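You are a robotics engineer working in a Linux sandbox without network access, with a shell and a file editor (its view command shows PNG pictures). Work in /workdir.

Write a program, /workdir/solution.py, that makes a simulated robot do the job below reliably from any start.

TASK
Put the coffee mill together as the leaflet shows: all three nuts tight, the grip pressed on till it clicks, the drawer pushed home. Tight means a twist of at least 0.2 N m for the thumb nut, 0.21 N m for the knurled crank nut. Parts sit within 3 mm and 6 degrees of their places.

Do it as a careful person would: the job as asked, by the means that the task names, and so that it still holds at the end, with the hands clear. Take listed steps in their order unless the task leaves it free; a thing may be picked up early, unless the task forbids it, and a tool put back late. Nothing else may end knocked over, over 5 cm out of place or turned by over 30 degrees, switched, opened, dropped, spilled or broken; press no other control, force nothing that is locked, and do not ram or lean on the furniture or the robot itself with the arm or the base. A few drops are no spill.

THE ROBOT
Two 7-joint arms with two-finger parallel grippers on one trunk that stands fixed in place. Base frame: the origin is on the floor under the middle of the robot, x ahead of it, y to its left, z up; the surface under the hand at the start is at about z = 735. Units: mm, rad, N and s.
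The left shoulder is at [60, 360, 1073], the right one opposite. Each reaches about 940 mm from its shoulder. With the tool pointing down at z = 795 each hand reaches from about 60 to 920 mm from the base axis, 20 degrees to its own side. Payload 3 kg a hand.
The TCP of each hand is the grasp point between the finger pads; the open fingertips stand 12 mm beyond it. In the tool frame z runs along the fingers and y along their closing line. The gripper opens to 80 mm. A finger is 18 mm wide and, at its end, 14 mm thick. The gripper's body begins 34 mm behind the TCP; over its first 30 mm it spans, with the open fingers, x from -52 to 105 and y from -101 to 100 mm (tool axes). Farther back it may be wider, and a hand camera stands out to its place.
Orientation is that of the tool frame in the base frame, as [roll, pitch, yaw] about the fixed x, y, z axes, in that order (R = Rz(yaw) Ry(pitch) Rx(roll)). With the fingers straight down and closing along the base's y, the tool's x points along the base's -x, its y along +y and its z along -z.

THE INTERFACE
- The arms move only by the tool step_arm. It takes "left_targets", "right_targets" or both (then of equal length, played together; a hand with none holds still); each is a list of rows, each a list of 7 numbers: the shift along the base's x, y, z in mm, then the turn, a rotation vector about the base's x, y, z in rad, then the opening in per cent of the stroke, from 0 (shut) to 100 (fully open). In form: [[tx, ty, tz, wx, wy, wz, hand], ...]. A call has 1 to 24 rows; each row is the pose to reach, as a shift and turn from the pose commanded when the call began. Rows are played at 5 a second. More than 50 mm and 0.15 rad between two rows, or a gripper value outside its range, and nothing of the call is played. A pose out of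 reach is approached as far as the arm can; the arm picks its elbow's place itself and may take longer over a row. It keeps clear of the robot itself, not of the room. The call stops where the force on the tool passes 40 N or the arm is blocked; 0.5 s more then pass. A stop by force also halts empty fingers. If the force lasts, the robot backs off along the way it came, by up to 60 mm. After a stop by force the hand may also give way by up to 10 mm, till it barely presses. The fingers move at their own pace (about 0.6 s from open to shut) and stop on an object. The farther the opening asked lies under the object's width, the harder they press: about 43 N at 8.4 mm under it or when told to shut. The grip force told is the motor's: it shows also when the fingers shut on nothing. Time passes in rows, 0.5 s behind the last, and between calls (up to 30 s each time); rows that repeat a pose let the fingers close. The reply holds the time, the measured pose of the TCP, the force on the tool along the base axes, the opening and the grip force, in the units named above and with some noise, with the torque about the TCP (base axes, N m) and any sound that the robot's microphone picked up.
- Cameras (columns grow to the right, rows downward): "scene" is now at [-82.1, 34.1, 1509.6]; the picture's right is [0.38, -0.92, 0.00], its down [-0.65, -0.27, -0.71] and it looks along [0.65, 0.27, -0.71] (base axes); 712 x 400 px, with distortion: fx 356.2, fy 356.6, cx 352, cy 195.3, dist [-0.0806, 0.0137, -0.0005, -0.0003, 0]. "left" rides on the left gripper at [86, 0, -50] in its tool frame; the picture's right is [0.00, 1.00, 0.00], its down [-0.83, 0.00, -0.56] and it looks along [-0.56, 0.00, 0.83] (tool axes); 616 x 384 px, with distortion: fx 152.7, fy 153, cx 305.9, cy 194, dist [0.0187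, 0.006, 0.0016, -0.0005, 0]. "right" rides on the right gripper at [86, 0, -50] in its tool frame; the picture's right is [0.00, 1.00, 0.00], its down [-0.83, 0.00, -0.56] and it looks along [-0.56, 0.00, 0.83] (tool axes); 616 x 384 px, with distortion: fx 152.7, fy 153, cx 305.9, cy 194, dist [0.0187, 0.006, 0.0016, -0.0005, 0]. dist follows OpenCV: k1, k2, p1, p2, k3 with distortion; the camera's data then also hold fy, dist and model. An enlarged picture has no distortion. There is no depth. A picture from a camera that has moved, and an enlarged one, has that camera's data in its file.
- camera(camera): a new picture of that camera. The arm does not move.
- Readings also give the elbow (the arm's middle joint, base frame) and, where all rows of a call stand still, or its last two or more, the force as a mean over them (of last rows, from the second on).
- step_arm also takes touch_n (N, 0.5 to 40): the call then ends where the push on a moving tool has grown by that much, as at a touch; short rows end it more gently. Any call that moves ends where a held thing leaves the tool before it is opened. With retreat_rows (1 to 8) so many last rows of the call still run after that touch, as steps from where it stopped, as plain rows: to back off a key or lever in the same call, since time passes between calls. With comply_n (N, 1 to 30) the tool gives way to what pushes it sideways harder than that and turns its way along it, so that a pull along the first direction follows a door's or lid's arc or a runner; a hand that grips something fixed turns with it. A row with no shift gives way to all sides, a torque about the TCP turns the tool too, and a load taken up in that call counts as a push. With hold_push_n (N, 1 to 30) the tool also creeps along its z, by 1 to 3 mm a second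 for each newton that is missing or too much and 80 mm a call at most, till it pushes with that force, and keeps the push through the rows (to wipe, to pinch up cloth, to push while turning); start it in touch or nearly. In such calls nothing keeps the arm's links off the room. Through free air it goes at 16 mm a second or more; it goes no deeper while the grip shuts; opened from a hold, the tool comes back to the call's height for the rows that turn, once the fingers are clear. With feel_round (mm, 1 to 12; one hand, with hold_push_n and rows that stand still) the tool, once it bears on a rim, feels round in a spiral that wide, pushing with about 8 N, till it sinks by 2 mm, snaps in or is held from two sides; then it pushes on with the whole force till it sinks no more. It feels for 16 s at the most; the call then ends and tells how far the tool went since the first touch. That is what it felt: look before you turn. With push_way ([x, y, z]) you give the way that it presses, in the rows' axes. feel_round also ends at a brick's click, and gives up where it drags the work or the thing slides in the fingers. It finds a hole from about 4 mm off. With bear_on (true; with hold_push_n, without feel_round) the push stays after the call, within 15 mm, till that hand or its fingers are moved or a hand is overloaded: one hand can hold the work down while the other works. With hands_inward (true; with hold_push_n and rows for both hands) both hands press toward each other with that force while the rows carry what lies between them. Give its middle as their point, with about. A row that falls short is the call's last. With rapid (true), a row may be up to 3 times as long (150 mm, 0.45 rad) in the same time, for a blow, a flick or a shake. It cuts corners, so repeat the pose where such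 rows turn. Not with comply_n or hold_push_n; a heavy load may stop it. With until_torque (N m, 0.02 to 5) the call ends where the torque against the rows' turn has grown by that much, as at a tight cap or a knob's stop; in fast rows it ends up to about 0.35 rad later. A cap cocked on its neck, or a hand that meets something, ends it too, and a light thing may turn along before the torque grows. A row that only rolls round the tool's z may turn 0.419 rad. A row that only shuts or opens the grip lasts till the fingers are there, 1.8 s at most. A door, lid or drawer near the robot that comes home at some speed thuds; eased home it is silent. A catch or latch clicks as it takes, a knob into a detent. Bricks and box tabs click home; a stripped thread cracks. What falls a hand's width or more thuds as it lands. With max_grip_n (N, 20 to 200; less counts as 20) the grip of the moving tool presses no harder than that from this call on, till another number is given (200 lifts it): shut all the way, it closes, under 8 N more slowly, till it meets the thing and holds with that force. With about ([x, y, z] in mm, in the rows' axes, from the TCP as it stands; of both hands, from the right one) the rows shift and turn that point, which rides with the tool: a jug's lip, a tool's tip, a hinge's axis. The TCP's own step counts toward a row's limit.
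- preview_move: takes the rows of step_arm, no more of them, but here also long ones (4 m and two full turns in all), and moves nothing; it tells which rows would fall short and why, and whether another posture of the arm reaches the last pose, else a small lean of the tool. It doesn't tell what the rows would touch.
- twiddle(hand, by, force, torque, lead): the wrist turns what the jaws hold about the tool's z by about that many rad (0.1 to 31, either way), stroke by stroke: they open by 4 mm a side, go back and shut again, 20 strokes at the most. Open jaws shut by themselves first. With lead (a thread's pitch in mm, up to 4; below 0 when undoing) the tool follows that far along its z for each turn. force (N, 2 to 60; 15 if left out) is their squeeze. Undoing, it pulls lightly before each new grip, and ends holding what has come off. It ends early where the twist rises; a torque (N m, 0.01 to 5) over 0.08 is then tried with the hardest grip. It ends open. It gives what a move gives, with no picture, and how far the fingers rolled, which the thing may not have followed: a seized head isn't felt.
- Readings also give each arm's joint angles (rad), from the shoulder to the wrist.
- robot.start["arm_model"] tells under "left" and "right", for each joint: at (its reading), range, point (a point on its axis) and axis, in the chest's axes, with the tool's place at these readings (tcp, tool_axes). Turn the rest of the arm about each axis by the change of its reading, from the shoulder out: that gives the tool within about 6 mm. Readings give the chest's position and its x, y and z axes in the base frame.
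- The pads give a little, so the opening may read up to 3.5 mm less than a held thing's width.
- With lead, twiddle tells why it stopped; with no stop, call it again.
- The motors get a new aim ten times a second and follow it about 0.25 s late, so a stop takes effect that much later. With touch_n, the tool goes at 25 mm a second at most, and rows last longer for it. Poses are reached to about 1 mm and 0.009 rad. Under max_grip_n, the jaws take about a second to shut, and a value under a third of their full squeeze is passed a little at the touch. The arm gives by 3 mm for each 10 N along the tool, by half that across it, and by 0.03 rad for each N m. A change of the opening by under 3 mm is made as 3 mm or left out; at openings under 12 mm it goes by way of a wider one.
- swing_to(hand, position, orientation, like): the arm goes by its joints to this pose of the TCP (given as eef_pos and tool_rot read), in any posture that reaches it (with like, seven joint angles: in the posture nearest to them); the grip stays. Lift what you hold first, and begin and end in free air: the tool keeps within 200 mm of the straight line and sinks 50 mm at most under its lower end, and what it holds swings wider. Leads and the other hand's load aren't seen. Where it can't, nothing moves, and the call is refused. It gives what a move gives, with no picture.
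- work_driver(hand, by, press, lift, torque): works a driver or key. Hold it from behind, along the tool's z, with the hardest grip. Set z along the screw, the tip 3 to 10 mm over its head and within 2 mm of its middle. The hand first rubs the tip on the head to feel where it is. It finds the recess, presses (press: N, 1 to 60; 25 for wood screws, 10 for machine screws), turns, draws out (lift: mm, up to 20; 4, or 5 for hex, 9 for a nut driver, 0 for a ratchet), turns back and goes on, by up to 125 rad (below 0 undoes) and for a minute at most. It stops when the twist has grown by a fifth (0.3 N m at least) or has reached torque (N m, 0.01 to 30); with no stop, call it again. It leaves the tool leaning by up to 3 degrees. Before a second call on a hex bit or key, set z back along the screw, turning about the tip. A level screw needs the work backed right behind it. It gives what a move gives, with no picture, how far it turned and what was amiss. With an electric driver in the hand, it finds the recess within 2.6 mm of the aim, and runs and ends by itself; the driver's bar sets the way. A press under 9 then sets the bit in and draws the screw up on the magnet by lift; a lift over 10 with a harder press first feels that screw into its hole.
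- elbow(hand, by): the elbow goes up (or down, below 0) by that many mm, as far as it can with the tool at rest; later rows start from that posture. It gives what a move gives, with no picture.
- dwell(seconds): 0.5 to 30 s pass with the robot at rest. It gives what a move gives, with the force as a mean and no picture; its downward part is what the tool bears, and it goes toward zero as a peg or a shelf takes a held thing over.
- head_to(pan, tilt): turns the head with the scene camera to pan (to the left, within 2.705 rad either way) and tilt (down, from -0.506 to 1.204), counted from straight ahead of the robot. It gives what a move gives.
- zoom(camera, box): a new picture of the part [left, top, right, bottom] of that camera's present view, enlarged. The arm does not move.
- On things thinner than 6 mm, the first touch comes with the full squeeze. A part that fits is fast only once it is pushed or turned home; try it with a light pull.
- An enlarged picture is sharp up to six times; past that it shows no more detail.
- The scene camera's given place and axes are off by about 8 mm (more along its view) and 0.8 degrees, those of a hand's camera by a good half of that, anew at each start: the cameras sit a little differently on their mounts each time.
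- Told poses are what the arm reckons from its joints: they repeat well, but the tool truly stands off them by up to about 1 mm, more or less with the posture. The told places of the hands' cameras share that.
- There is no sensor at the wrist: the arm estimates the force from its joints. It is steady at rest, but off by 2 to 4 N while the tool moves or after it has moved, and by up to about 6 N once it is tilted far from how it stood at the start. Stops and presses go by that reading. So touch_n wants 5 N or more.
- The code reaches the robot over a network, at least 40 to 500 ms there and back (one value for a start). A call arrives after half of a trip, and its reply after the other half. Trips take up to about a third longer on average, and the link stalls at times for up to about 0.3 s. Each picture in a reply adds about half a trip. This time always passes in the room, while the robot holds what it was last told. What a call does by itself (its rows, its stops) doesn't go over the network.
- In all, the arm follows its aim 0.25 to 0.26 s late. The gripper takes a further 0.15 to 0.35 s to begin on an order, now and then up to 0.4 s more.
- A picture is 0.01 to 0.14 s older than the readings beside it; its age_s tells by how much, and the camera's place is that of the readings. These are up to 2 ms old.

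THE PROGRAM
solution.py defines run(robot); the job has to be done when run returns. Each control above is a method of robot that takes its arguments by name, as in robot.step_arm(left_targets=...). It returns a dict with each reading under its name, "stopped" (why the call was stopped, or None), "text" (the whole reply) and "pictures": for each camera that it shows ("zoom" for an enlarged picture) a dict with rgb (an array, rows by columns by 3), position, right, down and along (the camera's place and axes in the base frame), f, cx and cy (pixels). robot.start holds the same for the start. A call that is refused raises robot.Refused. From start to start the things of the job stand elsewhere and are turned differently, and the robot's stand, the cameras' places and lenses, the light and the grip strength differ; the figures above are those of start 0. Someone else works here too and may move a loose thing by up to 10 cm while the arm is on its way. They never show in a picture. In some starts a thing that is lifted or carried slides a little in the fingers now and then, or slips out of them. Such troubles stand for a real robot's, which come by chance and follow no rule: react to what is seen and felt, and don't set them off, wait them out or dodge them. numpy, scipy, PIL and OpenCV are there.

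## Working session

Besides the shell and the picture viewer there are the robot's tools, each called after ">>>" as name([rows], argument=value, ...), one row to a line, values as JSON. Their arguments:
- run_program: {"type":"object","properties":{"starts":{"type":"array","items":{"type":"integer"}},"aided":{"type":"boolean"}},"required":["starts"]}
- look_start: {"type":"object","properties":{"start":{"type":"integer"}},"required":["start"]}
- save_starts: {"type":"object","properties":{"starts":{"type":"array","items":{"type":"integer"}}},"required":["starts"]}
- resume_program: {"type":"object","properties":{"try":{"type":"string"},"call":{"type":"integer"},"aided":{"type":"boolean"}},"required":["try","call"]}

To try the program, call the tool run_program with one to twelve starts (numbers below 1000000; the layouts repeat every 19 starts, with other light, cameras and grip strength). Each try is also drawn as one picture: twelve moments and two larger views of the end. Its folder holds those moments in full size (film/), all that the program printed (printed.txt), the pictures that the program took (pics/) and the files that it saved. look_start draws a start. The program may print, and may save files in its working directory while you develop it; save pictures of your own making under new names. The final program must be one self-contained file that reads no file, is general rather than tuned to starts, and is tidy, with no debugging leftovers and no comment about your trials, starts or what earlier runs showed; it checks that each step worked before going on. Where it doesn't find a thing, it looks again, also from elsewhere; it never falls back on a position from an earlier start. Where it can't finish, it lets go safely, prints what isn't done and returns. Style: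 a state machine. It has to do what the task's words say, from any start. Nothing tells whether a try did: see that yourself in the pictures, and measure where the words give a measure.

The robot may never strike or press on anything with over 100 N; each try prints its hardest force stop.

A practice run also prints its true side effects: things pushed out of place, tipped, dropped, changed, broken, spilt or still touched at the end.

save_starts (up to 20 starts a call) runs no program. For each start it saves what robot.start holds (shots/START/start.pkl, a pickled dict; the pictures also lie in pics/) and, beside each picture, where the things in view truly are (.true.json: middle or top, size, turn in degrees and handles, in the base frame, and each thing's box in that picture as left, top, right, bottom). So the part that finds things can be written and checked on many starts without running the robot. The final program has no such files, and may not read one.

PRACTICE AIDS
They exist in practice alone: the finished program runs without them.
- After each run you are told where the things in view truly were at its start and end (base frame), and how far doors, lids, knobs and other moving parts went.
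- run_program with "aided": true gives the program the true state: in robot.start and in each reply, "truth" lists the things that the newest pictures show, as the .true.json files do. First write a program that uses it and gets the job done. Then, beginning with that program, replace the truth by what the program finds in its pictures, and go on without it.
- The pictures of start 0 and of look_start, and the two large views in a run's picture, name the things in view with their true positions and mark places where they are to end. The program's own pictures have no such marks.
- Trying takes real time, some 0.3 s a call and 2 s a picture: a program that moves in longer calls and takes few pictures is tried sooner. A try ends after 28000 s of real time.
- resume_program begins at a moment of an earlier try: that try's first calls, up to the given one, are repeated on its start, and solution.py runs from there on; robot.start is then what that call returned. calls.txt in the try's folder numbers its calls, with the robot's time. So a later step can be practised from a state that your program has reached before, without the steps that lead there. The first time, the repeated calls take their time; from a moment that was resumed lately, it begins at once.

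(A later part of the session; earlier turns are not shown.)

```bash
cd /workdir && ls && wc -l src/*.py
```

```text
__pycache__
dev
final_v1.py
log.sh
log2.sh
mk.sh
mkfinal.py
mont.py
pics
runs
shots
solution.py
src
src_old1
src_old2
src_old3
src_old4
src_old5
src_old6
src_old7
src_old8
start0
   222 src/a_geom.py
    81 src/b_parts.py
   175 src/c_see.py
   279 src/c_zfind.py
   194 src/d_arm.py
    66 src/e_plan.py
   106 src/f_parts.py
   826 src/g_job.py
   189 src/h_states.py
  2138 total
```

```bash
cd /workdir && cat src/g_job.py
```

```text
# ---------------------------------------------------------------- planning, looking and handling

IN_HAND = np.array([3, 0.3, 3, 0.02, 0.1, 0.02])
FIXED = (0.15, 0.15, 0.15, 0.002, 0.002, 0.002)
ON_SEAT = (0.7, 0.7, 3, 0.03, 0.03, 0.05)
THREAD_PITCH, STROKE = 1.0, 0.6
STIFF_TWIST, CRANK_TWIST, THUMB_TWIST = 0.13, 0.28, 0.32
KNURL_FLATS, REFUSALS = 28.0, 6
CRANK_LEVER = 0.085     # m from the spindle to where the helping hand stops the crank


class Lost(Trouble):
    """A thing is not where it was thought to be."""

    def __init__(self, thing, how="is not where it was"):
        super().__init__(f"the {thing.kind} {how}")
        self.thing = thing


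class Awry(Trouble):
    """A held part has shifted so far that its pose is not known."""


class Plan(NamedTuple):
    cost: float
    arm: Arm = None
    grasp: Grasp = None
    goal: np.ndarray = None     # the seat, in the frame of what the part sits on, or a place on the table
    direct: bool = True


def best_of(plans):
    return min([Plan(np.inf), *plans], key=lambda plan: plan.cost)


class Skills:
    def __init__(self, robot):
        self.robot, self.reading = robot, robot.start
        self.arms = [Arm(self, "left"), Arm(self, "right")]
        self.things = {}
        self.top, self.missing, self.snapped = None, [], False

    def call(self, name, **arguments):
        try:
            reply = getattr(self.robot, name)(**arguments)
        except self.robot.Refused as refusal:
            raise Trouble(f"the robot refused: {refusal}")
        if "left_eef_pos" in reply:
            self.reading = reply
        self.snapped |= any(line.startswith("heard") and ("snap" in line or "click" in line) for line in reply["text"].splitlines())
        return reply

    def standing(self, *without):
        """The things whose places are known."""
        return [thing for thing in self.things.values()
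                if thing not in without and (thing.on_mill or thing not in self.missing)]

    def cloud(self, *without):
        return np.vstack([thing.cloud for thing in self.standing(*without) if thing.held is None])

    def other(self, arm):
        return self.arms[arm is self.arms[0]]

    def base(self, part):
        return self.things[STEPS[part.name][0]]

    def park(self, arm):
        arm.cramped = False
        try:
            if arm.off(arm.rest) > 30:
                arm.move(*route(arm, arm.rest, self.cloud()), arm.rest, within=15)
        except Trouble:
            if arm.load or not arm.cramped:
                raise
            arm.swing(arm.rest, REST_JOINTS)

    def travel(self, arm, goal):
        """Takes a hand to a pose, coming down slowly; the other arm gets out of the way first."""
        if "helper" not in self.things:
            self.park(self.other(arm))
            if arm.cramped and not arm.load:
                self.park(arm)
        if arm.off(arm.rest) < 30:
            arm.raise_elbow()
        arm.move(*route(arm, goal, self.cloud()), within=20)
        if arm.off(goal) > 1.5:
            arm.move(goal, pace=12, touch_n=15)

    # ------------------------------------------------------------ planning

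    def make_plan(self, part):
        """The best way to fit a part, or else to set it down so that it can be taken up better."""
        cloud, how, known = self.cloud(part), part.handling, {}

        def cost(arm, T, grasp, wider=15, least=3.0, rises=(0, 45, 100)):
            T, opening = T @ grasp.T, grasp.width + wider
            key = (arm.side, opening, (np.round(T, 2) + 0.0).tobytes())
            if key not in known:
                known[key] = trouble_at(arm, T, opening, cloud, least, rises) + tilt_of(T @ DOWN)
            return known[key]

        def seatings(arm, grasp):
            for turn in ROUND if tipped(part.T) else how.turns:
                seat = STEPS[part.name][1] @ flat(yaw=turn)
                T = self.base(part).T @ seat
                if part.kind == "drawer":
                    yield Plan(cost(arm, T @ flat(y=-DRAWER_CLEAR), grasp)
                               + cost(arm, T @ flat(y=-DRAWER_HELD), grasp, rises=(0, 45)), arm, grasp, seat)
                else:
                    yield Plan(cost(arm, raised(T, max(how.deep, 0) + 3), grasp, 8, 0.2), arm, grasp, seat)

        def rightings(arm, grasp):
            """Ways to set a tipped part down so that it falls upright, or from its head onto its side."""
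            for pitch in PITCHES + (0.97,):
                T = grounded(part.shape, hold(pitch=pitch) @ inv(grasp.T), TABLE)
                T = raised(T, max(0, 3.5 - over_table(T @ grasp.T, 0)))
                short = abs(tilt_of(T) - (PI / 2 if tilt_of(part.T) > 2.2 else 0))
                for spot, yaw in product(spots[:3], ROUND[::2]) if short < (0.65 if part.kind == "crank" else 0.4) else ():
                    goal = flat(*spot, 0, yaw) @ T
                    yield Plan(cost(arm, goal, grasp) + 14 * max(0, short - 0.17), arm, grasp, goal, False)

        def finish(T):
            return best_of(plan._replace(cost=plan.cost + cost(plan.arm, T, plan.grasp)) for plan in endings)

        spots = list(self.free_spots(part, cloud))
        grasps, carries, ways = how.grasps, how.carries, seatings
        if tipped(part.T):
            grasps, carries, ways = part.turning_grasps(), [], seatings if part.kind == "spindle" else rightings
        endings = [plan for plan in (best_of(ways(arm, grasp)) for arm in self.arms for grasp in grasps) if plan.arm]
        best = finish(part.T)
        if best.cost < 9 or not endings or part.kind == "spindle" and not tipped(part.T):
            return best
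        takes = [Plan(cost(arm, part.T, grasp) + 3 * (grasp.width < 10), arm, grasp) for arm in self.arms for grasp in grasps + carries]
        takes = sorted((plan for plan in takes if np.isfinite(plan.cost)), key=lambda plan: plan.cost)[:6]
        relay = Plan(np.inf)
        for spot, yaw in product(spots, ROUND[::2]):
            T = flat(*spot, 0, yaw) @ part.set_on_table(tipped(part.T))
            then = finish(T).cost
            if then < min(relay.cost, best.cost - 3):
                relay = best_of([relay] + [Plan(take.cost + cost(take.arm, T, take.grasp) + then, take.arm, take.grasp, T, False)
                                           for take in takes])
        return relay if relay.arm else best

    def rate_spots(self, part, cloud, spots):
        """How roomy and how handy for both arms places on the table are, and whether the part fits there."""
        radius = np.linalg.norm((part.cloud - part.middle)[:, :2], axis=1).max()
        room = cKDTree(cloud[:, :2]).query(spots)[0] - radius
        tall = cKDTree(cloud[cloud[:, 2] > TABLE + 40, :2]).query(spots)[0]
        edge = inside_by(self.top, spots) - radius
        far = np.max([np.linalg.norm(spots - arm.shoulder[:2], axis=-1) for arm in self.arms], 0)
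        score = np.minimum(room, 50) + np.minimum(tall, 130) / 2 + np.minimum(edge, 70) - np.maximum(far, 690) / 3
        return score, (room > 15) & (edge > 15)

    def free_spots(self, part, cloud, count=5):
        (x0, y0), (x1, y1) = self.top.min(0), self.top.max(0)
        spots = np.stack(np.meshgrid(np.arange(x0, x1, 15), np.arange(y0, y1, 15)), -1).reshape(-1, 2)
        score, fits = self.rate_spots(part, cloud, spots)
        score[~fits] = -np.inf
        while count and np.isfinite(score.max()):
            spot, count = spots[score.argmax()], count - 1
            score[np.linalg.norm(spots - spot, axis=1) < 80] = -np.inf
            yield spot

    def topple_plan(self, part):
        """The best stroke of the shut fingertips that tips a part over towards its foot."""
        others, cloud, points, plans = self.cloud(part), self.cloud(), part.cloud, []
        across, centre = part.T[:3, np.ptp(part.shape.ends, axis=0)[:2].argmin()], points.mean(0)
        for way in unit(np.array([-part.T[:3, 2]] if tilt_of(part.T) < 2.2 else [across, -across]) * (1, 1, 0)):
            hinge, ahead = np.cross((0, 0, 1), way), (points - centre) @ way
            band = abs((points - centre) @ hinge) < 9
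            top, foot = points[band, 2].max(), ahead[points[:, 2] < points[:, 2].min() + 1.5].max()
            height = top - 0.15 * (top - TABLE)
            contact = np.r_[(centre + way * ahead[band & (points[:, 2] > height)].min())[:2], height]
            pivot = flat(*(centre + way * foot)[:2], TABLE)
            swept = np.vstack([apply(about(pivot, share * min(tilt_of(part.T), PI / 2) * hinge), points) for share in (0.4, 0.7, 1)])
            if (cKDTree(others).query(swept)[0] < 2.5).mean() > 0.005 or inside_by(self.top, swept).min() < 0:
                continue
            angles = np.linspace(0, np.arctan2(foot, centre[2] - TABLE) + 0.45, 4)
            path = [contact - 12 * way] + [apply(about(pivot, angle * hinge), contact) for angle in angles]
            for arm, yaw, pitch in product(self.arms, ROUND[::6] + np.arctan2(way[1], way[0]), PITCHES):
                hand = hold(yaw=yaw, pitch=pitch)
                stroke = [pose(point - fingertips(hand, way - (0, 0, 1))) @ hand for point in path]
                plans.append(Plan(trouble_at(arm, stroke[0], 0, cloud, 2) + trouble_at(arm, stroke[-1], 0, others, 2, (0, 45))
                                  + 2 * abs(pitch) + 2 * abs(hand[:3, 1] @ way), arm, goal=stroke))
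        return best_of(plans)

    def shove_plan(self, part):
        """The best stroke of the shut fingertips that pushes a hemmed-in part towards open table."""
        others, cloud, points, middle = self.cloud(part), self.cloud(), part.cloud[:, :2], part.middle[:2]
        tree, plans, steps = cKDTree(others[:, :2]), [], np.arange(0, 130, 10)
        for heading in ROUND:
            way, side = rot((0, 0, heading))[:2, :2].T
            path = points + way * steps[:, None, None]
            edge, brushes = inside_by(self.top, path).min(1), np.cumsum((tree.query(path)[0] < 3).mean(1))
            worth = self.rate_spots(part, others, middle + way * steps[:, None])[0]
            gain = np.where((edge >= min(20, edge[0])) & (brushes < 0.6), (worth - worth[0]) / 5 - 6 * brushes, 0)
            behind = ((points - middle)[abs((points - middle) @ side) < 12] @ way).min() - 21
            for arm, yaw, pitch in product(self.arms, ROUND[::2], PITCHES) if gain.max() > 0 else ():
                start = hold(*middle + behind * way, TABLE + 17, yaw, pitch)
                cost = trouble_at(arm, start, 0, cloud, 2)
                for k in range(3, len(steps), 3) if np.isfinite(cost) else ():
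                    end = flat(*(steps[k] + 10) * way) @ start
                    if gain[k] <= 0 or not np.isfinite(trouble_at(arm, end, 0, others, 2, (0,))):
                        break
                    plans.append(Plan(cost / 2 - gain[k], arm, goal=(start, end)))
        return best_of(plans)

    def give_way_plan(self, case):
        """The best stroke of the shut fingertips that pushes the mill away from the part that is wanted."""
        cloud, plans = self.cloud(), []

        def gap(shift):
            return PLINTH.distance(apply(inv(pose(shift) @ case.T), self.part.cloud)).min()

        for heading, far in product(ROUND, (40, 70)) if gap((0, 0, 0)) < 60 else ():
            way = rot((0, 0, heading))[:, 0]
            square, gain = abs(way @ case.T[:3, :2]), gap(far * way) - gap(0 * way)
            if square.max() > 0.85 and gain > 15 and self.slides_freely(far * way[:2]):
                T = pose(far * way) @ case.T
                contact = apply(case.T, (0, 0, DECK - 18)) - way / (square / (73.9, 57.8)).max()
                worth = gain / 8 - self.mill_cost(T)
                for arm, yaw, pitch in product(self.arms, ROUND[::6] + heading, PITCHES):
                    hand = hold(yaw=yaw, pitch=pitch)
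                    start, touch, end = (pose(contact + s * way - fingertips(hand, way)) @ hand for s in (-14, 0, far))
                    plans.append(Plan(trouble_at(arm, start, 0, cloud, 2) + strain(arm, end) - worth
                                      + trouble_at(arm, touch, 0, cloud[cloud[:, 2] > TABLE + DECK + 3], 6), arm, goal=(start, end)))
        return best_of(plans)

    def mill_cost(self, T):
        """How awkward a place for the mill is: for the arms' reach, and for putting the drawer in."""
        near, far = sorted(np.linalg.norm(arm.shoulder[:2] - T[:2, 3]) for arm in self.arms)
        fixed = np.vstack([self.things[name].cloud for name in ("leaflet", "block")])
        front = min(trouble_at(arm, T @ STEPS["drawer"][1] @ flat(y=-DRAWER_CLEAR) @ grasp.T, 72, fixed, 3)
                    for arm in self.arms for grasp in HANDLING["drawer"].grasps)
        return max(0, near - 680) / 8 + max(0, far - 960) / 8 + min(front, 20)

    def slides_freely(self, shift):
        """Whether the mill can be slid that far over the table without meeting anything."""
        case, loose = self.things["case"], self.cloud(*[thing for thing in self.things.values() if thing.on_mill])
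        room = [PLINTH.distance(apply(inv(flat(*s * shift) @ case.T), loose)) for s in np.linspace(0, 1, 9)]
        return (inside_by(self.top, apply(flat(*shift) @ case.T, corners_of(PLINTH))).min() > 10
                and (np.min(room, 0) > np.minimum(12, room[0] - 1)).all())

    def way_down(self, arm):
        """A plan to put the load out of the hand: the spindle into its block, any other part onto the table."""
        part, cloud = arm.load, self.cloud()
        if part.kind == "spindle":
            places = [raised(self.things["block"].T, BLOCK)]
        else:
            places = [flat(*spot) @ part.set_on_table(tipped(part.T)) for spot in self.free_spots(part, cloud)]
        goals = [about(flat(*middle_of(part.shape, T)), (0, 0, yaw)) @ T for T in places for yaw in ROUND[::2]]
        return best_of(Plan(trouble_at(arm, raised(T, 3) @ inv(part.held), arm.width + 14, cloud, 3), arm, goal=T, direct=False)
                       for T in goals)

    def vantage(self, arms, point, far, earlier=(), side=None):
        """Brings a hand's camera to look at a point from that far, by choice from one side and not as it did earlier."""
        cloud, plans = self.cloud(), []
        for arm, yaw, pitch in product(arms, ROUND[::2], (0, 0.35)):
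            T = hold(*point, yaw, pitch) @ flat(far / 6 - 28, 0, -far)
            eye = (T @ arm.mount)[:3, 3]
            hidden = to_segment(cloud, eye, point + 30 * unit(eye - point)).min() < 15
            hidden += 2 * (side is not None and unit(eye - point) @ side < 0.15)
            stale = sum(max(0, 1 - np.linalg.norm(eye - view.T[:3, 3]) / 250) for view in earlier)
            way = np.linalg.norm((T - arm.T)[:3, 3]) / 400
            plans.append(Plan(trouble_at(arm, T, 80, cloud, 10, (0, 30)) + 4 * hidden + 6 * stale + pitch + way, arm, goal=T))
        _, arm, _, T, _ = best_of(plans)
        if arm:
            arm.opening = arm.opening if arm.load else 80
            self.travel(arm, T)
< truncated lines 272-530 >
...m.over(arm.T, TABLE + 230), pace=12)
        self.free_crank(self.other(arm))

    def hover(self, part, grasp, extra=0):
        """The hand's pose over a grasp, with the fingertips just clear of the part."""
        T = part.T @ grasp.T
        return raised(T, part.cloud[:, 2].max() + 18 - T[2, 3] + extra)

    def approach(self, arm, part, grasp):
        """Looks closely at a part and what the hand will pass; returns the view and how far any of them was off."""
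        arm.opening = grasp.width + 15
        self.travel(arm, self.hover(part, grasp, 60))
        near = [thing for thing in self.standing(part, self.things["leaflet"]) if not thing.sighted
                and np.delete(gaps(arm, part.T @ grasp.T, arm.opening, thing.cloud), -4).min() < 14]
        before = [thing.cloud for thing in (part, *near)]
        view = self.locate(arm, part)
        for thing in near:
            with suppress(Lost):
                self.locate(arm, thing)
        return view, max(abs(thing.cloud - cloud).max() for thing, cloud in zip((part, *near), before))

    def pick(self, arm, part, grasp, earlier):
        arm.move(self.hover(part, grasp), pace=12, touch_n=12)
        self.locate(arm, part, [earlier])
        if arm.go(part.T @ grasp.T, pace=5, touch_n=9):
            raise Lost(part, "is not free to be taken")
        arm.jaws(0)
        if abs(arm.width - grasp.width) > 2.5:
            raise Lost(part, "is not between the fingers")
        part.held, part.width, part.share, arm.load = inv(arm.T) @ part.T, arm.width, 0.85, part
        if part.kind != "hopper":
            view = self.portrait(arm, part, part.T)
            T, share = refine(part.shape, part.T, [view], (1, 1, 0.15, 0.01, 0.01, 0.05), pose(part.T[:3, 3]))
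            part.held, part.share = inv(arm.T) @ T, max(share, 0.6)
        arm.move(raised(arm.T, 30), pace=10)
        self.check_load(arm)

    def release(self, arm, wider=9):
        part = arm.load
        part.T = arm.T @ part.held
        part.held = arm.load = None
        arm.jaws(arm.width + wider)

    def set_down(self, arm, T):
        part = arm.load
        self.travel(arm, raised(T @ inv(part.held), 25))
        with suppress(Awry):
            self.check_load(arm)
        arm.move(raised(T @ inv(part.held), 10), pace=8, touch_n=12)
        arm.go(raised(T @ inv(part.held), -1.5), pace=2, touch_n=6)
        self.release(arm, 14)
        part.T = T
        arm.move(raised(arm.T, 60), pace=15)

    def shove(self, arm, thing, stroke):
        arm.opening = 0
        self.travel(arm, stroke[0])
        arm.go(*stroke[1:], pace=4, touch_n=18 if thing.on_mill else 10)
        moved = flat(*(arm.T - stroke[0])[:2, 3]) @ thing.T
        if thing.on_mill:
            self.shift_mill(flat(*-12 * unit((stroke[-1] - stroke[0])[:2, 3])) @ moved)
        else:
            thing.T = moved
        arm.go(pose(10 * unit((stroke[0] - stroke[-1])[:3, 3] * (1, 1, 0))) @ arm.T, pace=10)
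        arm.move(raised(arm.T, 50), pace=12)

    def lower(self, arm, seat):
        """Lowers the load onto its seat; where it catches, it is lifted and tried again along a fine spiral."""
        part = arm.load
        base, how, rise = self.base(part), part.handling, part.handling.rise

        def left():
            return (inv(base.T @ seat) @ arm.T @ part.held)[2, 3]

        self.travel(arm, raised(base.T @ seat @ inv(part.held), rise + 1))
        for pecks in (12, 25, 45):
            self.check_load(arm)
            self.sight_seat(arm, part)
            aim = spot = centre = base.T @ seat @ inv(part.held)
            arm.move(raised(aim, rise), pace=8)
            peck, caught = 0, np.inf
            while peck < pecks:
                arm.go(raised(aim, how.deep), pace=1.6, touch_n=9 if peck % 2 else 6)
                note(f"down {peck}", inv(base.T @ seat) @ arm.T @ part.held)
                if left() < how.drop:
                    break
                if left() < caught - 0.8:
                    peck, caught, centre = 0, left(), spot
                peck += 1
                spot = flat(*0.32 * peck ** 0.5 * rot((0, 0, 2.4 * peck))[0, :2]) @ centre
                aim = about(base.T @ seat, (0, 0, SWAY.get(part.kind, 0) * peck ** 0.5 * (0, 1, -1)[peck % 3])) @ spot
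                arm.go(raised(aim, left() + 2.5))
            self.check_load(arm)
            note("seen", inv(base.T @ seat) @ arm.T @ part.held)
            if left() < how.drop and tilt_of(part.T) < 0.08:
                return
            rise = min(how.rise, left() + 8)
            arm.move(raised(arm.T, rise - left()), pace=5)
        raise Trouble(f"the {part.kind} does not go onto its seat")

    def slide_in(self, arm, seat):
        """Sets the drawer's back end into the case's opening and slides it part of the way in."""
        part, case = arm.load, self.things["case"]

        def out(far, high=1.0):
            return case.T @ seat @ flat(0, -far, high) @ inv(part.held)

        self.travel(arm, out(DRAWER_CLEAR, 4))
        for _ in range(4):
            self.check_load(arm)
            self.sight_seat(arm, part)
            arm.move(out(97, 2.5), out(95), pace=8)
            arm.go(out(DRAWER_HELD), pace=3, touch_n=6)
            note("slid", inv(case.T @ seat) @ arm.T @ part.held)
            self.check_load(arm)
            self.sight_seat(arm, part)
            note("seen", inv(case.T @ seat) @ arm.T @ part.held)
            if (inv(case.T @ seat) @ part.T)[1, 3] > -DRAWER_HELD - 10:
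                return
            arm.move(out(100), pace=5)
        raise Trouble("the drawer does not go into the case")

    def tighten(self, arm, nut, seat, turn, rounds):
        """Runs a nut down its thread by calls of `turn`, with a look before each, till it sits and is tight."""
        (grasp, width), tight = nut.handling.grasps[0], False
        for _ in range(rounds):
            self.travel(arm, raised(self.base(nut).T @ seat @ grasp, 32))
            left = self.inspect(arm, nut, seat)
            if tight and left < 2.5:
                return
            arm.opening, goal = width + 12, self.base(nut).T @ seat
            if arm.go(flat(*nut.T[:2, 3] - goal[:2, 3], max(left - 2, 0)) @ goal @ grasp, pace=5, touch_n=9):
                raise Trouble("the hand does not get round the nut")
            tight = turn(arm)
            arm.go(raised(arm.T, 25), pace=12)
        raise Trouble(f"the {nut.kind} nut does not come tight")

    def twiddle(self, arm):
        """Turns a thumb nut by up to three turns; tells whether it came tight."""
        stop = self.call("twiddle", hand=arm.side, by=19.0, force=35, torque=THUMB_TWIST, lead=THREAD_PITCH)["stopped"]
        arm.opening = arm.width
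        arm.unwind()
        return "twist" in (stop or "") or "too hard" in (stop or "")

    def stroke(self, arm, middle, rocking):
        """Turns the crank nut by one stroke, so short that the hand stays clear of the helping one, which feels the twist.

        Returns the greatest twist, and whether the nut refused to follow the fingers."""
        helper, wide = self.other(arm), arm.opening
        lever = CRANK_LEVER * unit(np.cross((helper.T - middle)[:3, 3], (0, 0, 1)))
        arm.go(middle @ flat(yaw=-STROKE))
        arm.jaws(0)
        idle, narrowest, twists, left, refused = helper.force, arm.width, [], 2 * STROKE, False
        while left > 0.05 and not refused:
            if abs(arm.width - HANDLING["knurled"].grasps[0].width) > 2.5:
                raise Trouble("the crank nut is not between the fingers")
            step = min(left, 0.5 if twists and max(twists) < STIFF_TWIST else 0.2)
            goal = arm.T @ flat(z=THREAD_PITCH * step / (2 * PI), yaw=step)
            leans = [arm.T @ flat(yaw=step * k / 5) @ pose(turn=rot(0.025 * rot((0, 0, k * PI / 2))[0])) for k in range(1, 5)]
            stop = arm.go(*leans * rocking, goal, swing=0.12)
            twists.append((helper.force - idle) @ lever)
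            left, narrowest = left - step, min(narrowest, arm.width)
            slipping = not KNURL_FLATS - 0.5 < arm.width < narrowest + 0.45
            refused = bool(stop) or slipping or np.linalg.norm(arm.force[:2]) > 14
            note(f"step {step:.2f} H {twists[-1]:.2f} M {arm.read('wrist_torque')[2]} w {arm.width} F {arm.force} {refused}", inv(middle) @ arm.T)
        arm.jaws(wide)
        return max(twists), refused

    def ratchet(self, refusals, arm):
        """Turns the crank nut up to its next stiff stroke; it is tight once it has refused many hard strokes in a row."""
        middle = arm.T
        for _ in range(12):
            twist, refused = self.stroke(arm, middle, rocking=any(refusals) and len(refusals) % 2)
            refusals.append(refused and twist > CRANK_TWIST)
            if refused or twist > STIFF_TWIST:
                break
        arm.go(middle)
        return sum(refusals[-REFUSALS:]) == REFUSALS

    def crank_stop(self, arm, crank):
        """Where a hand's shut fingertips best stand in the way of the crank's end."""
        yaw, plans = arm.bearing(crank), []
        for aside in (0, -0.35, 0.35):
            if abs(wrap(yaw + aside + PI - yaw_of(crank))) > 0.33:
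                place = flat(*crank[:3, 3], yaw + aside) @ flat(-91, 0, 12)
                goal = hold(*place[:3, 3], arm.bearing(place), -0.9)
                plans.append(Plan(strain(arm, goal) + abs(aside), arm, goal=goal))
        return best_of(plans)

    def block_crank(self, arm):
        """Sets a hand as a stop for the crank, so that the spindle cannot turn along with its nut."""
        goal = self.crank_stop(arm, self.things["crank"].T).goal
        if goal is None:
            raise Trouble("the free hand does not reach the crank")
        self.park(self.other(arm))
        arm.stretch_to(arm.over(goal @ flat(z=-80), TABLE + 340))
        arm.opening = 0
        self.travel(arm, goal @ flat(z=-80))
        self.things["helper"] = Thing("helper", goal)
        arm.move(goal @ flat(z=-25), pace=12)
        arm.move(goal, pace=5, touch_n=12)

    def free_crank(self, arm):
        if "helper" in self.things:
            self.park(self.other(arm))
            arm.move(arm.T @ flat(z=-100), pace=12)
            del self.things["helper"]

    def sight_crank(self, arm):
        """Measures which way the crank points, from over its nut; returns the hand's pose round that nut."""
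        crank, nut = self.things["crank"], self.things["knurled"]
        grasp = flat(yaw=arm.bearing(nut.T) + arm.sign * TWIST_MIDDLE) @ nut.handling.grasps[0].T
        self.travel(arm, raised(pose(nut.T[:3, 3]) @ grasp, 70))
        self.sight_mill(arm, nut.T[:3, 3])
        hub = flat(*(self.base(crank).T @ STEPS["crank"][1])[:3, 3])
        view = self.view(arm, hub[:3, 3], 95, crank)
        droops, spread = ((0,), (1, 1, 0.3, 0.004, 0.004, 0.03)) if nut.done else ((0, 0.1), (1, 1, 0.5, 0.01, 0.05, 0.03))
        turns = [about(hub, (0, 0, yaw)) @ about(hub, (0, droop, 0)) for yaw in np.arange(0, 2 * PI, 0.03) for droop in droops]
        T, share = best_fit(crank.shape, search(crank.shape, hub, [view], XY, 1, 1, turns)[:3], [view], spread)
        if share < 0.45:
            raise Trouble("the crank is not to be seen")
        crank.T = T
        return pose(nut.T[:3, 3]) @ grasp

    def align_crank(self, arm):
        """Turns the crank by its tight nut till it lies along the bridge."""
        case, crank, wide = self.things["case"], self.things["crank"], HANDLING["knurled"].grasps[0].width + 12
        for near in (0.02, 0.02, 0.025, 0.03, 0.04, 0.04, 0.04):
            arm.opening = wide
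            middle = self.sight_crank(arm)
            turn = wrap(yaw_of(case.T) - yaw_of(crank.T))
            note(f"crank off {np.degrees(turn):.1f}", crank.T)
            if abs(turn) < near:
                crank.T = flat(*crank.T[:3, 3], yaw_of(crank.T))
                return
            arm.move(raised(middle, 30) @ flat(yaw=turn / 2), pace=12)
            if arm.go(middle @ flat(yaw=turn / 2), pace=5, touch_n=9):
                raise Trouble("the hand does not get round the nut")
            arm.jaws(0)
            arm.go(middle @ flat(yaw=-turn / 2), swing=0.08, until_torque=CRANK_TWIST)
            arm.jaws(wide)
            arm.go(raised(arm.T, 30), pace=12)
        raise Trouble("the crank does not come to lie along the bridge")

    def drag_mill(self, arm, shift):
        """Slides the mill over the table by its bridge."""
        case = self.things["case"]
        grasp = min((hold(side * 31, 0, SHOULDER + 14.5, (side < 0) * PI) for side in (-1, 1)), key=lambda T: strain(arm, case.T @ T))
        arm.opening = 34
        self.travel(arm, raised(case.T @ grasp, 45))
        self.sight_mill(arm, (case.T @ grasp)[:3, 3])
        if arm.go(case.T @ grasp, pace=5, touch_n=9):
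            raise Trouble("the hand does not get round the bridge")
        arm.jaws(0)
        start = arm.T
        arm.go(raised(start, 3), flat(*shift, 3) @ start, flat(*shift) @ start, pace=4)
        note(f"dragged {arm.force}", inv(start) @ arm.T)
        arm.jaws(34)
        self.shift_mill(flat(*(arm.T - start)[:2, 3]) @ case.T)
        arm.move(raised(arm.T, 45), pace=12)
        self.sight_mill(arm, (case.T @ grasp)[:3, 3])

    def press_on(self, arm, grip, seat, grasp):
        """Takes hold of the grip on its pin and presses it down, harder each time, till it clicks."""
        arm.opening = grasp.width + 12
        self.travel(arm, raised(self.base(grip).T @ seat @ grasp.T, 40))
        left = self.inspect(arm, grip, seat)
        goal = self.base(grip).T @ seat @ grasp.T
        if arm.go(raised(goal, max(left, 0)), pace=5, touch_n=9):
            raise Trouble("the hand does not get round the grip")
        arm.jaws(0)
        for push in (13, 20, 27, 33):
            arm.go(raised(goal, -16), pace=1.2, touch_n=push)
            note(f"pressed {push} {arm.force} {self.snapped}", inv(goal) @ arm.T)
            if self.snapped:
                break
        arm.jaws(grasp.width + 12)
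        arm.move(raised(arm.T, 40), pace=12)
        if not self.snapped:
            raise Trouble("the grip does not click")

    def push_home(self, arm, drawer, seat):
        """Pushes on the drawer's knob with the shut fingers till the drawer is in."""
        case = self.things["case"]
        for force in (7, 14, 25):
            home = case.T @ seat
            push = self.pushing_pose(arm, home)
            start = home @ flat(y=-np.linalg.norm((drawer.T - home)[:2, 3]) - 14) @ push
            arm.opening = 0
            self.travel(arm, start)
            arm.go(home @ flat(y=0.3 * force) @ push, pace=4, touch_n=force)
            note(f"pushed {force}", inv(home) @ arm.T @ inv(push))
            arm.move(start, raised(start, 45), pace=12)
            self.vantage([arm], apply(home, KNOB), 150, side=-home[:3, 1])
            if self.inspect(arm, drawer, seat) < 1.5:
                return
        raise Trouble("the drawer does not go home")
```

```bash
cd /workdir && cat src/h_states.py
```

```text
# ---------------------------------------------------------------- the state machine

class State(Enum):
    SURVEY = auto()     # look over the table and find every thing
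    CHOOSE = auto()     # take the leaflet's next step and plan it
    FETCH = auto()      # look at the part closely and pick it up
    RELAY = auto()      # set it down so that it can be taken up better
    SHOVE = auto()      # tip it back onto its foot, or push it to where a hand can get at it
    FIT = auto()        # bring it onto its seat
    FASTEN = auto()     # tighten it, press it on or push it home
    CHECK = auto()      # see that it sits
    SLIDE = auto()      # slide the mill to where both hands reach it
    ALIGN = auto()      # turn the crank to where the leaflet shows it
    RECOVER = auto()    # get clear after something went wrong
    SEARCH = auto()     # look for a thing that is missing
    FINISH = auto()     # let go and park the arms


class Job(Skills):
    MOST_SETBACKS, MOST_STATES = 24, 300

    def __init__(self, robot):
        super().__init__(robot)
        self.part, self.plan, self.setbacks = None, Plan(np.inf), 0
        self.unfinished = State.SURVEY      # the state to take up again after a setback

    def run(self):
        state = State.SURVEY
        for _ in range(self.MOST_STATES):
            try:
                state = getattr(self, "on_" + state.name.lower())()
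            except (Trouble, ValueError) as trouble:
                print(f"{state.name.lower()}: {trouble}")
                if isinstance(trouble, Lost):
                    self.miss(trouble.thing)
                self.setbacks += 1
                state = State.RECOVER if self.setbacks < self.MOST_SETBACKS else State.FINISH
            if state is State.FINISH:
                break
        self.on_finish()

    def miss(self, thing):
        if thing not in self.missing:
            self.missing.append(thing)

    def on_survey(self):
        self.survey(*((480, 0), (540, 60), (430, -60))[self.setbacks % 3])
        self.unfinished = None
        return State.CHOOSE

    def on_choose(self):
        if self.missing:
            return State.SEARCH
        if self.unfinished:
            return self.unfinished
        self.part = next((self.things[name] for name in STEPS if not self.things[name].done), None)
        if self.part is None:
            return State.FINISH
        self.plan = self.make_plan(self.part)
        return State.FETCH if self.plan.arm else State.SHOVE

    def on_shove(self):
        tree = cKDTree(self.part.cloud)
        loose = [thing for thing in self.standing() if thing.handling and not thing.on_mill and (thing.kind != "spindle" or tipped(thing.T))]
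        near = sorted((thing for thing in loose if tree.query(thing.cloud)[0].min() < 45), key=lambda thing: thing is not self.part)
        means = [(self.part, self.topple_plan)] * bool(tipped(self.part.T) and self.part.kind != "spindle")
        means += [(thing, self.shove_plan) for thing in near] + [(self.things["case"], self.give_way_plan)]
        for thing, planner in means:
            self.plan = planner(thing)
            if self.plan.arm:
                self.shove(self.plan.arm, thing, self.plan.goal)
                self.miss(thing)
                self.miss(self.part)
                return State.CHOOSE
        raise Lost(self.part, "is out of reach")

    def on_fetch(self):
        _, arm, grasp, _, direct = self.plan
        view, off = self.approach(arm, self.part, grasp)
        if off > 4:
            return State.CHOOSE
        self.pick(arm, self.part, grasp, view)
        return State.FIT if direct else State.RELAY

    def on_relay(self):
        self.unfinished = None
        self.set_down(self.plan.arm, self.plan.goal)
        if tilt_of(self.part.T) > 0.01:
            self.miss(self.part)
        return State.CHOOSE

    def on_fit(self):
        arm, kind, self.snapped = self.plan.arm, self.part.kind, False
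        (self.slide_in if kind == "drawer" else self.lower)(arm, self.plan.goal)
        self.release(arm, 20 if kind == "drawer" else 9)
        self.unfinished = State.FASTEN if kind in ("thumb", "knurled", "grip", "drawer") else State.CHECK
        over_posts = TABLE + 185 - arm.T[2, 3] if kind in ("ring", "spindle") else 0
        arm.move(raised(arm.T, max(45 if kind == "drawer" else 30, over_posts)), pace=12)
        return State.CHOOSE

    def on_fasten(self):
        (_, arm, grasp, seat, _), part = self.plan, self.part
        if part.kind == "drawer":
            self.push_home(arm, part, seat)
        elif part.kind == "grip":
            self.press_on(arm, part, seat, grasp)
        elif part.kind == "thumb":
            self.tighten(arm, part, seat @ flat(yaw=yaw_of(grasp.T @ DOWN)), self.twiddle, 7)
        else:
            helper, spindle = self.other(arm), self.base(part)
            self.sight_crank(arm)
            self.block_crank(helper)
            seat = STEPS[part.name][1] @ flat(yaw=helper.bearing(spindle.T) + PI - yaw_of(spindle.T))
            self.tighten(arm, part, seat, partial(self.ratchet, []), 28)
        return State.CHECK

    def on_check(self):
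        part, base = self.part, self.base(self.part)
        out, lean = (4, 0.2) if part.kind == "crank" else (2.6, 0.09)
        if self.inspect(self.plan.arm, part, self.plan.goal) > out or tilt_of(part.T) > lean:
            self.unfinished = State.FASTEN if self.unfinished is State.FASTEN else None
            raise Trouble(f"the {part.kind} does not sit")
        turn = wrap(yaw_of(inv(base.T) @ part.T), PI / 2 if part.kind == "spindle" else 2 * PI)
        part.T = base.T @ STEPS[part.name][1] @ flat(yaw=turn)
        part.on_mill = part.done = True
        self.unfinished = dict(thumb2=State.SLIDE, knurled=State.ALIGN, drawer=State.ALIGN).get(part.name)
        return State.CHOOSE

    def on_slide(self):
        shift = self.mill_shift(self.other(self.plan.arm))
        if shift.any():
            self.drag_mill(self.plan.arm, shift)
        else:
            self.unfinished = None
        return State.CHOOSE

    def on_align(self):
        self.free_crank(self.other(self.plan.arm))
        self.plan = Plan(0, min(self.arms, key=lambda arm: np.linalg.norm(arm.shoulder - self.things["case"].middle)))
        self.align_crank(self.plan.arm)
        self.unfinished = None
        return State.CHOOSE

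    def on_recover(self):
        for arm in self.arms:
            if arm.load and not arm.holds():
                arm.load.T = arm.T @ arm.load.held
                self.miss(arm.load)
                arm.load.held = arm.load = self.unfinished = None
        arm = self.plan.arm
        if arm:
            self.get_clear(arm)
        if arm and arm.load:
            self.unfinished = State.FIT if self.plan.direct else State.RELAY
            plan = self.way_down(arm)
            if plan.arm and arm.load.kind != "spindle":
                self.plan, self.unfinished = plan, State.RELAY
                return State.RELAY
        return State.CHOOSE

    def on_search(self):
        thing = self.missing[0]
        seated = thing is self.part and self.unfinished in (State.FASTEN, State.CHECK)
        if not (seated and self.look_again(self.plan.arm, thing, self.plan.goal)):
            if seated:
                self.unfinished = None
            if not self.seek(thing):
                print(f"search: the {thing.kind} is not to be found")
                return State.FINISH
        self.missing.remove(thing)
        return State.CHOOSE

    def on_finish(self):
        for arm in sorted(self.arms, key=lambda arm: arm is not self.plan.arm) if self.things else ():
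            with suppress(Trouble):
                self.get_clear(arm)
                if arm.load and arm.holds() and self.way_down(arm).arm:
                    self.set_down(arm, self.way_down(arm).goal)
            with suppress(Trouble):
                self.park(arm)
        undone = [name for name in STEPS if name not in self.things or not self.things[name].done]
        undone += ["laying the crank along the bridge"] * (self.unfinished is State.ALIGN)
        print("Not done: " + ", ".join(undone) if undone else "The mill is put together.")


def run(robot):
    Job(robot).run()
```

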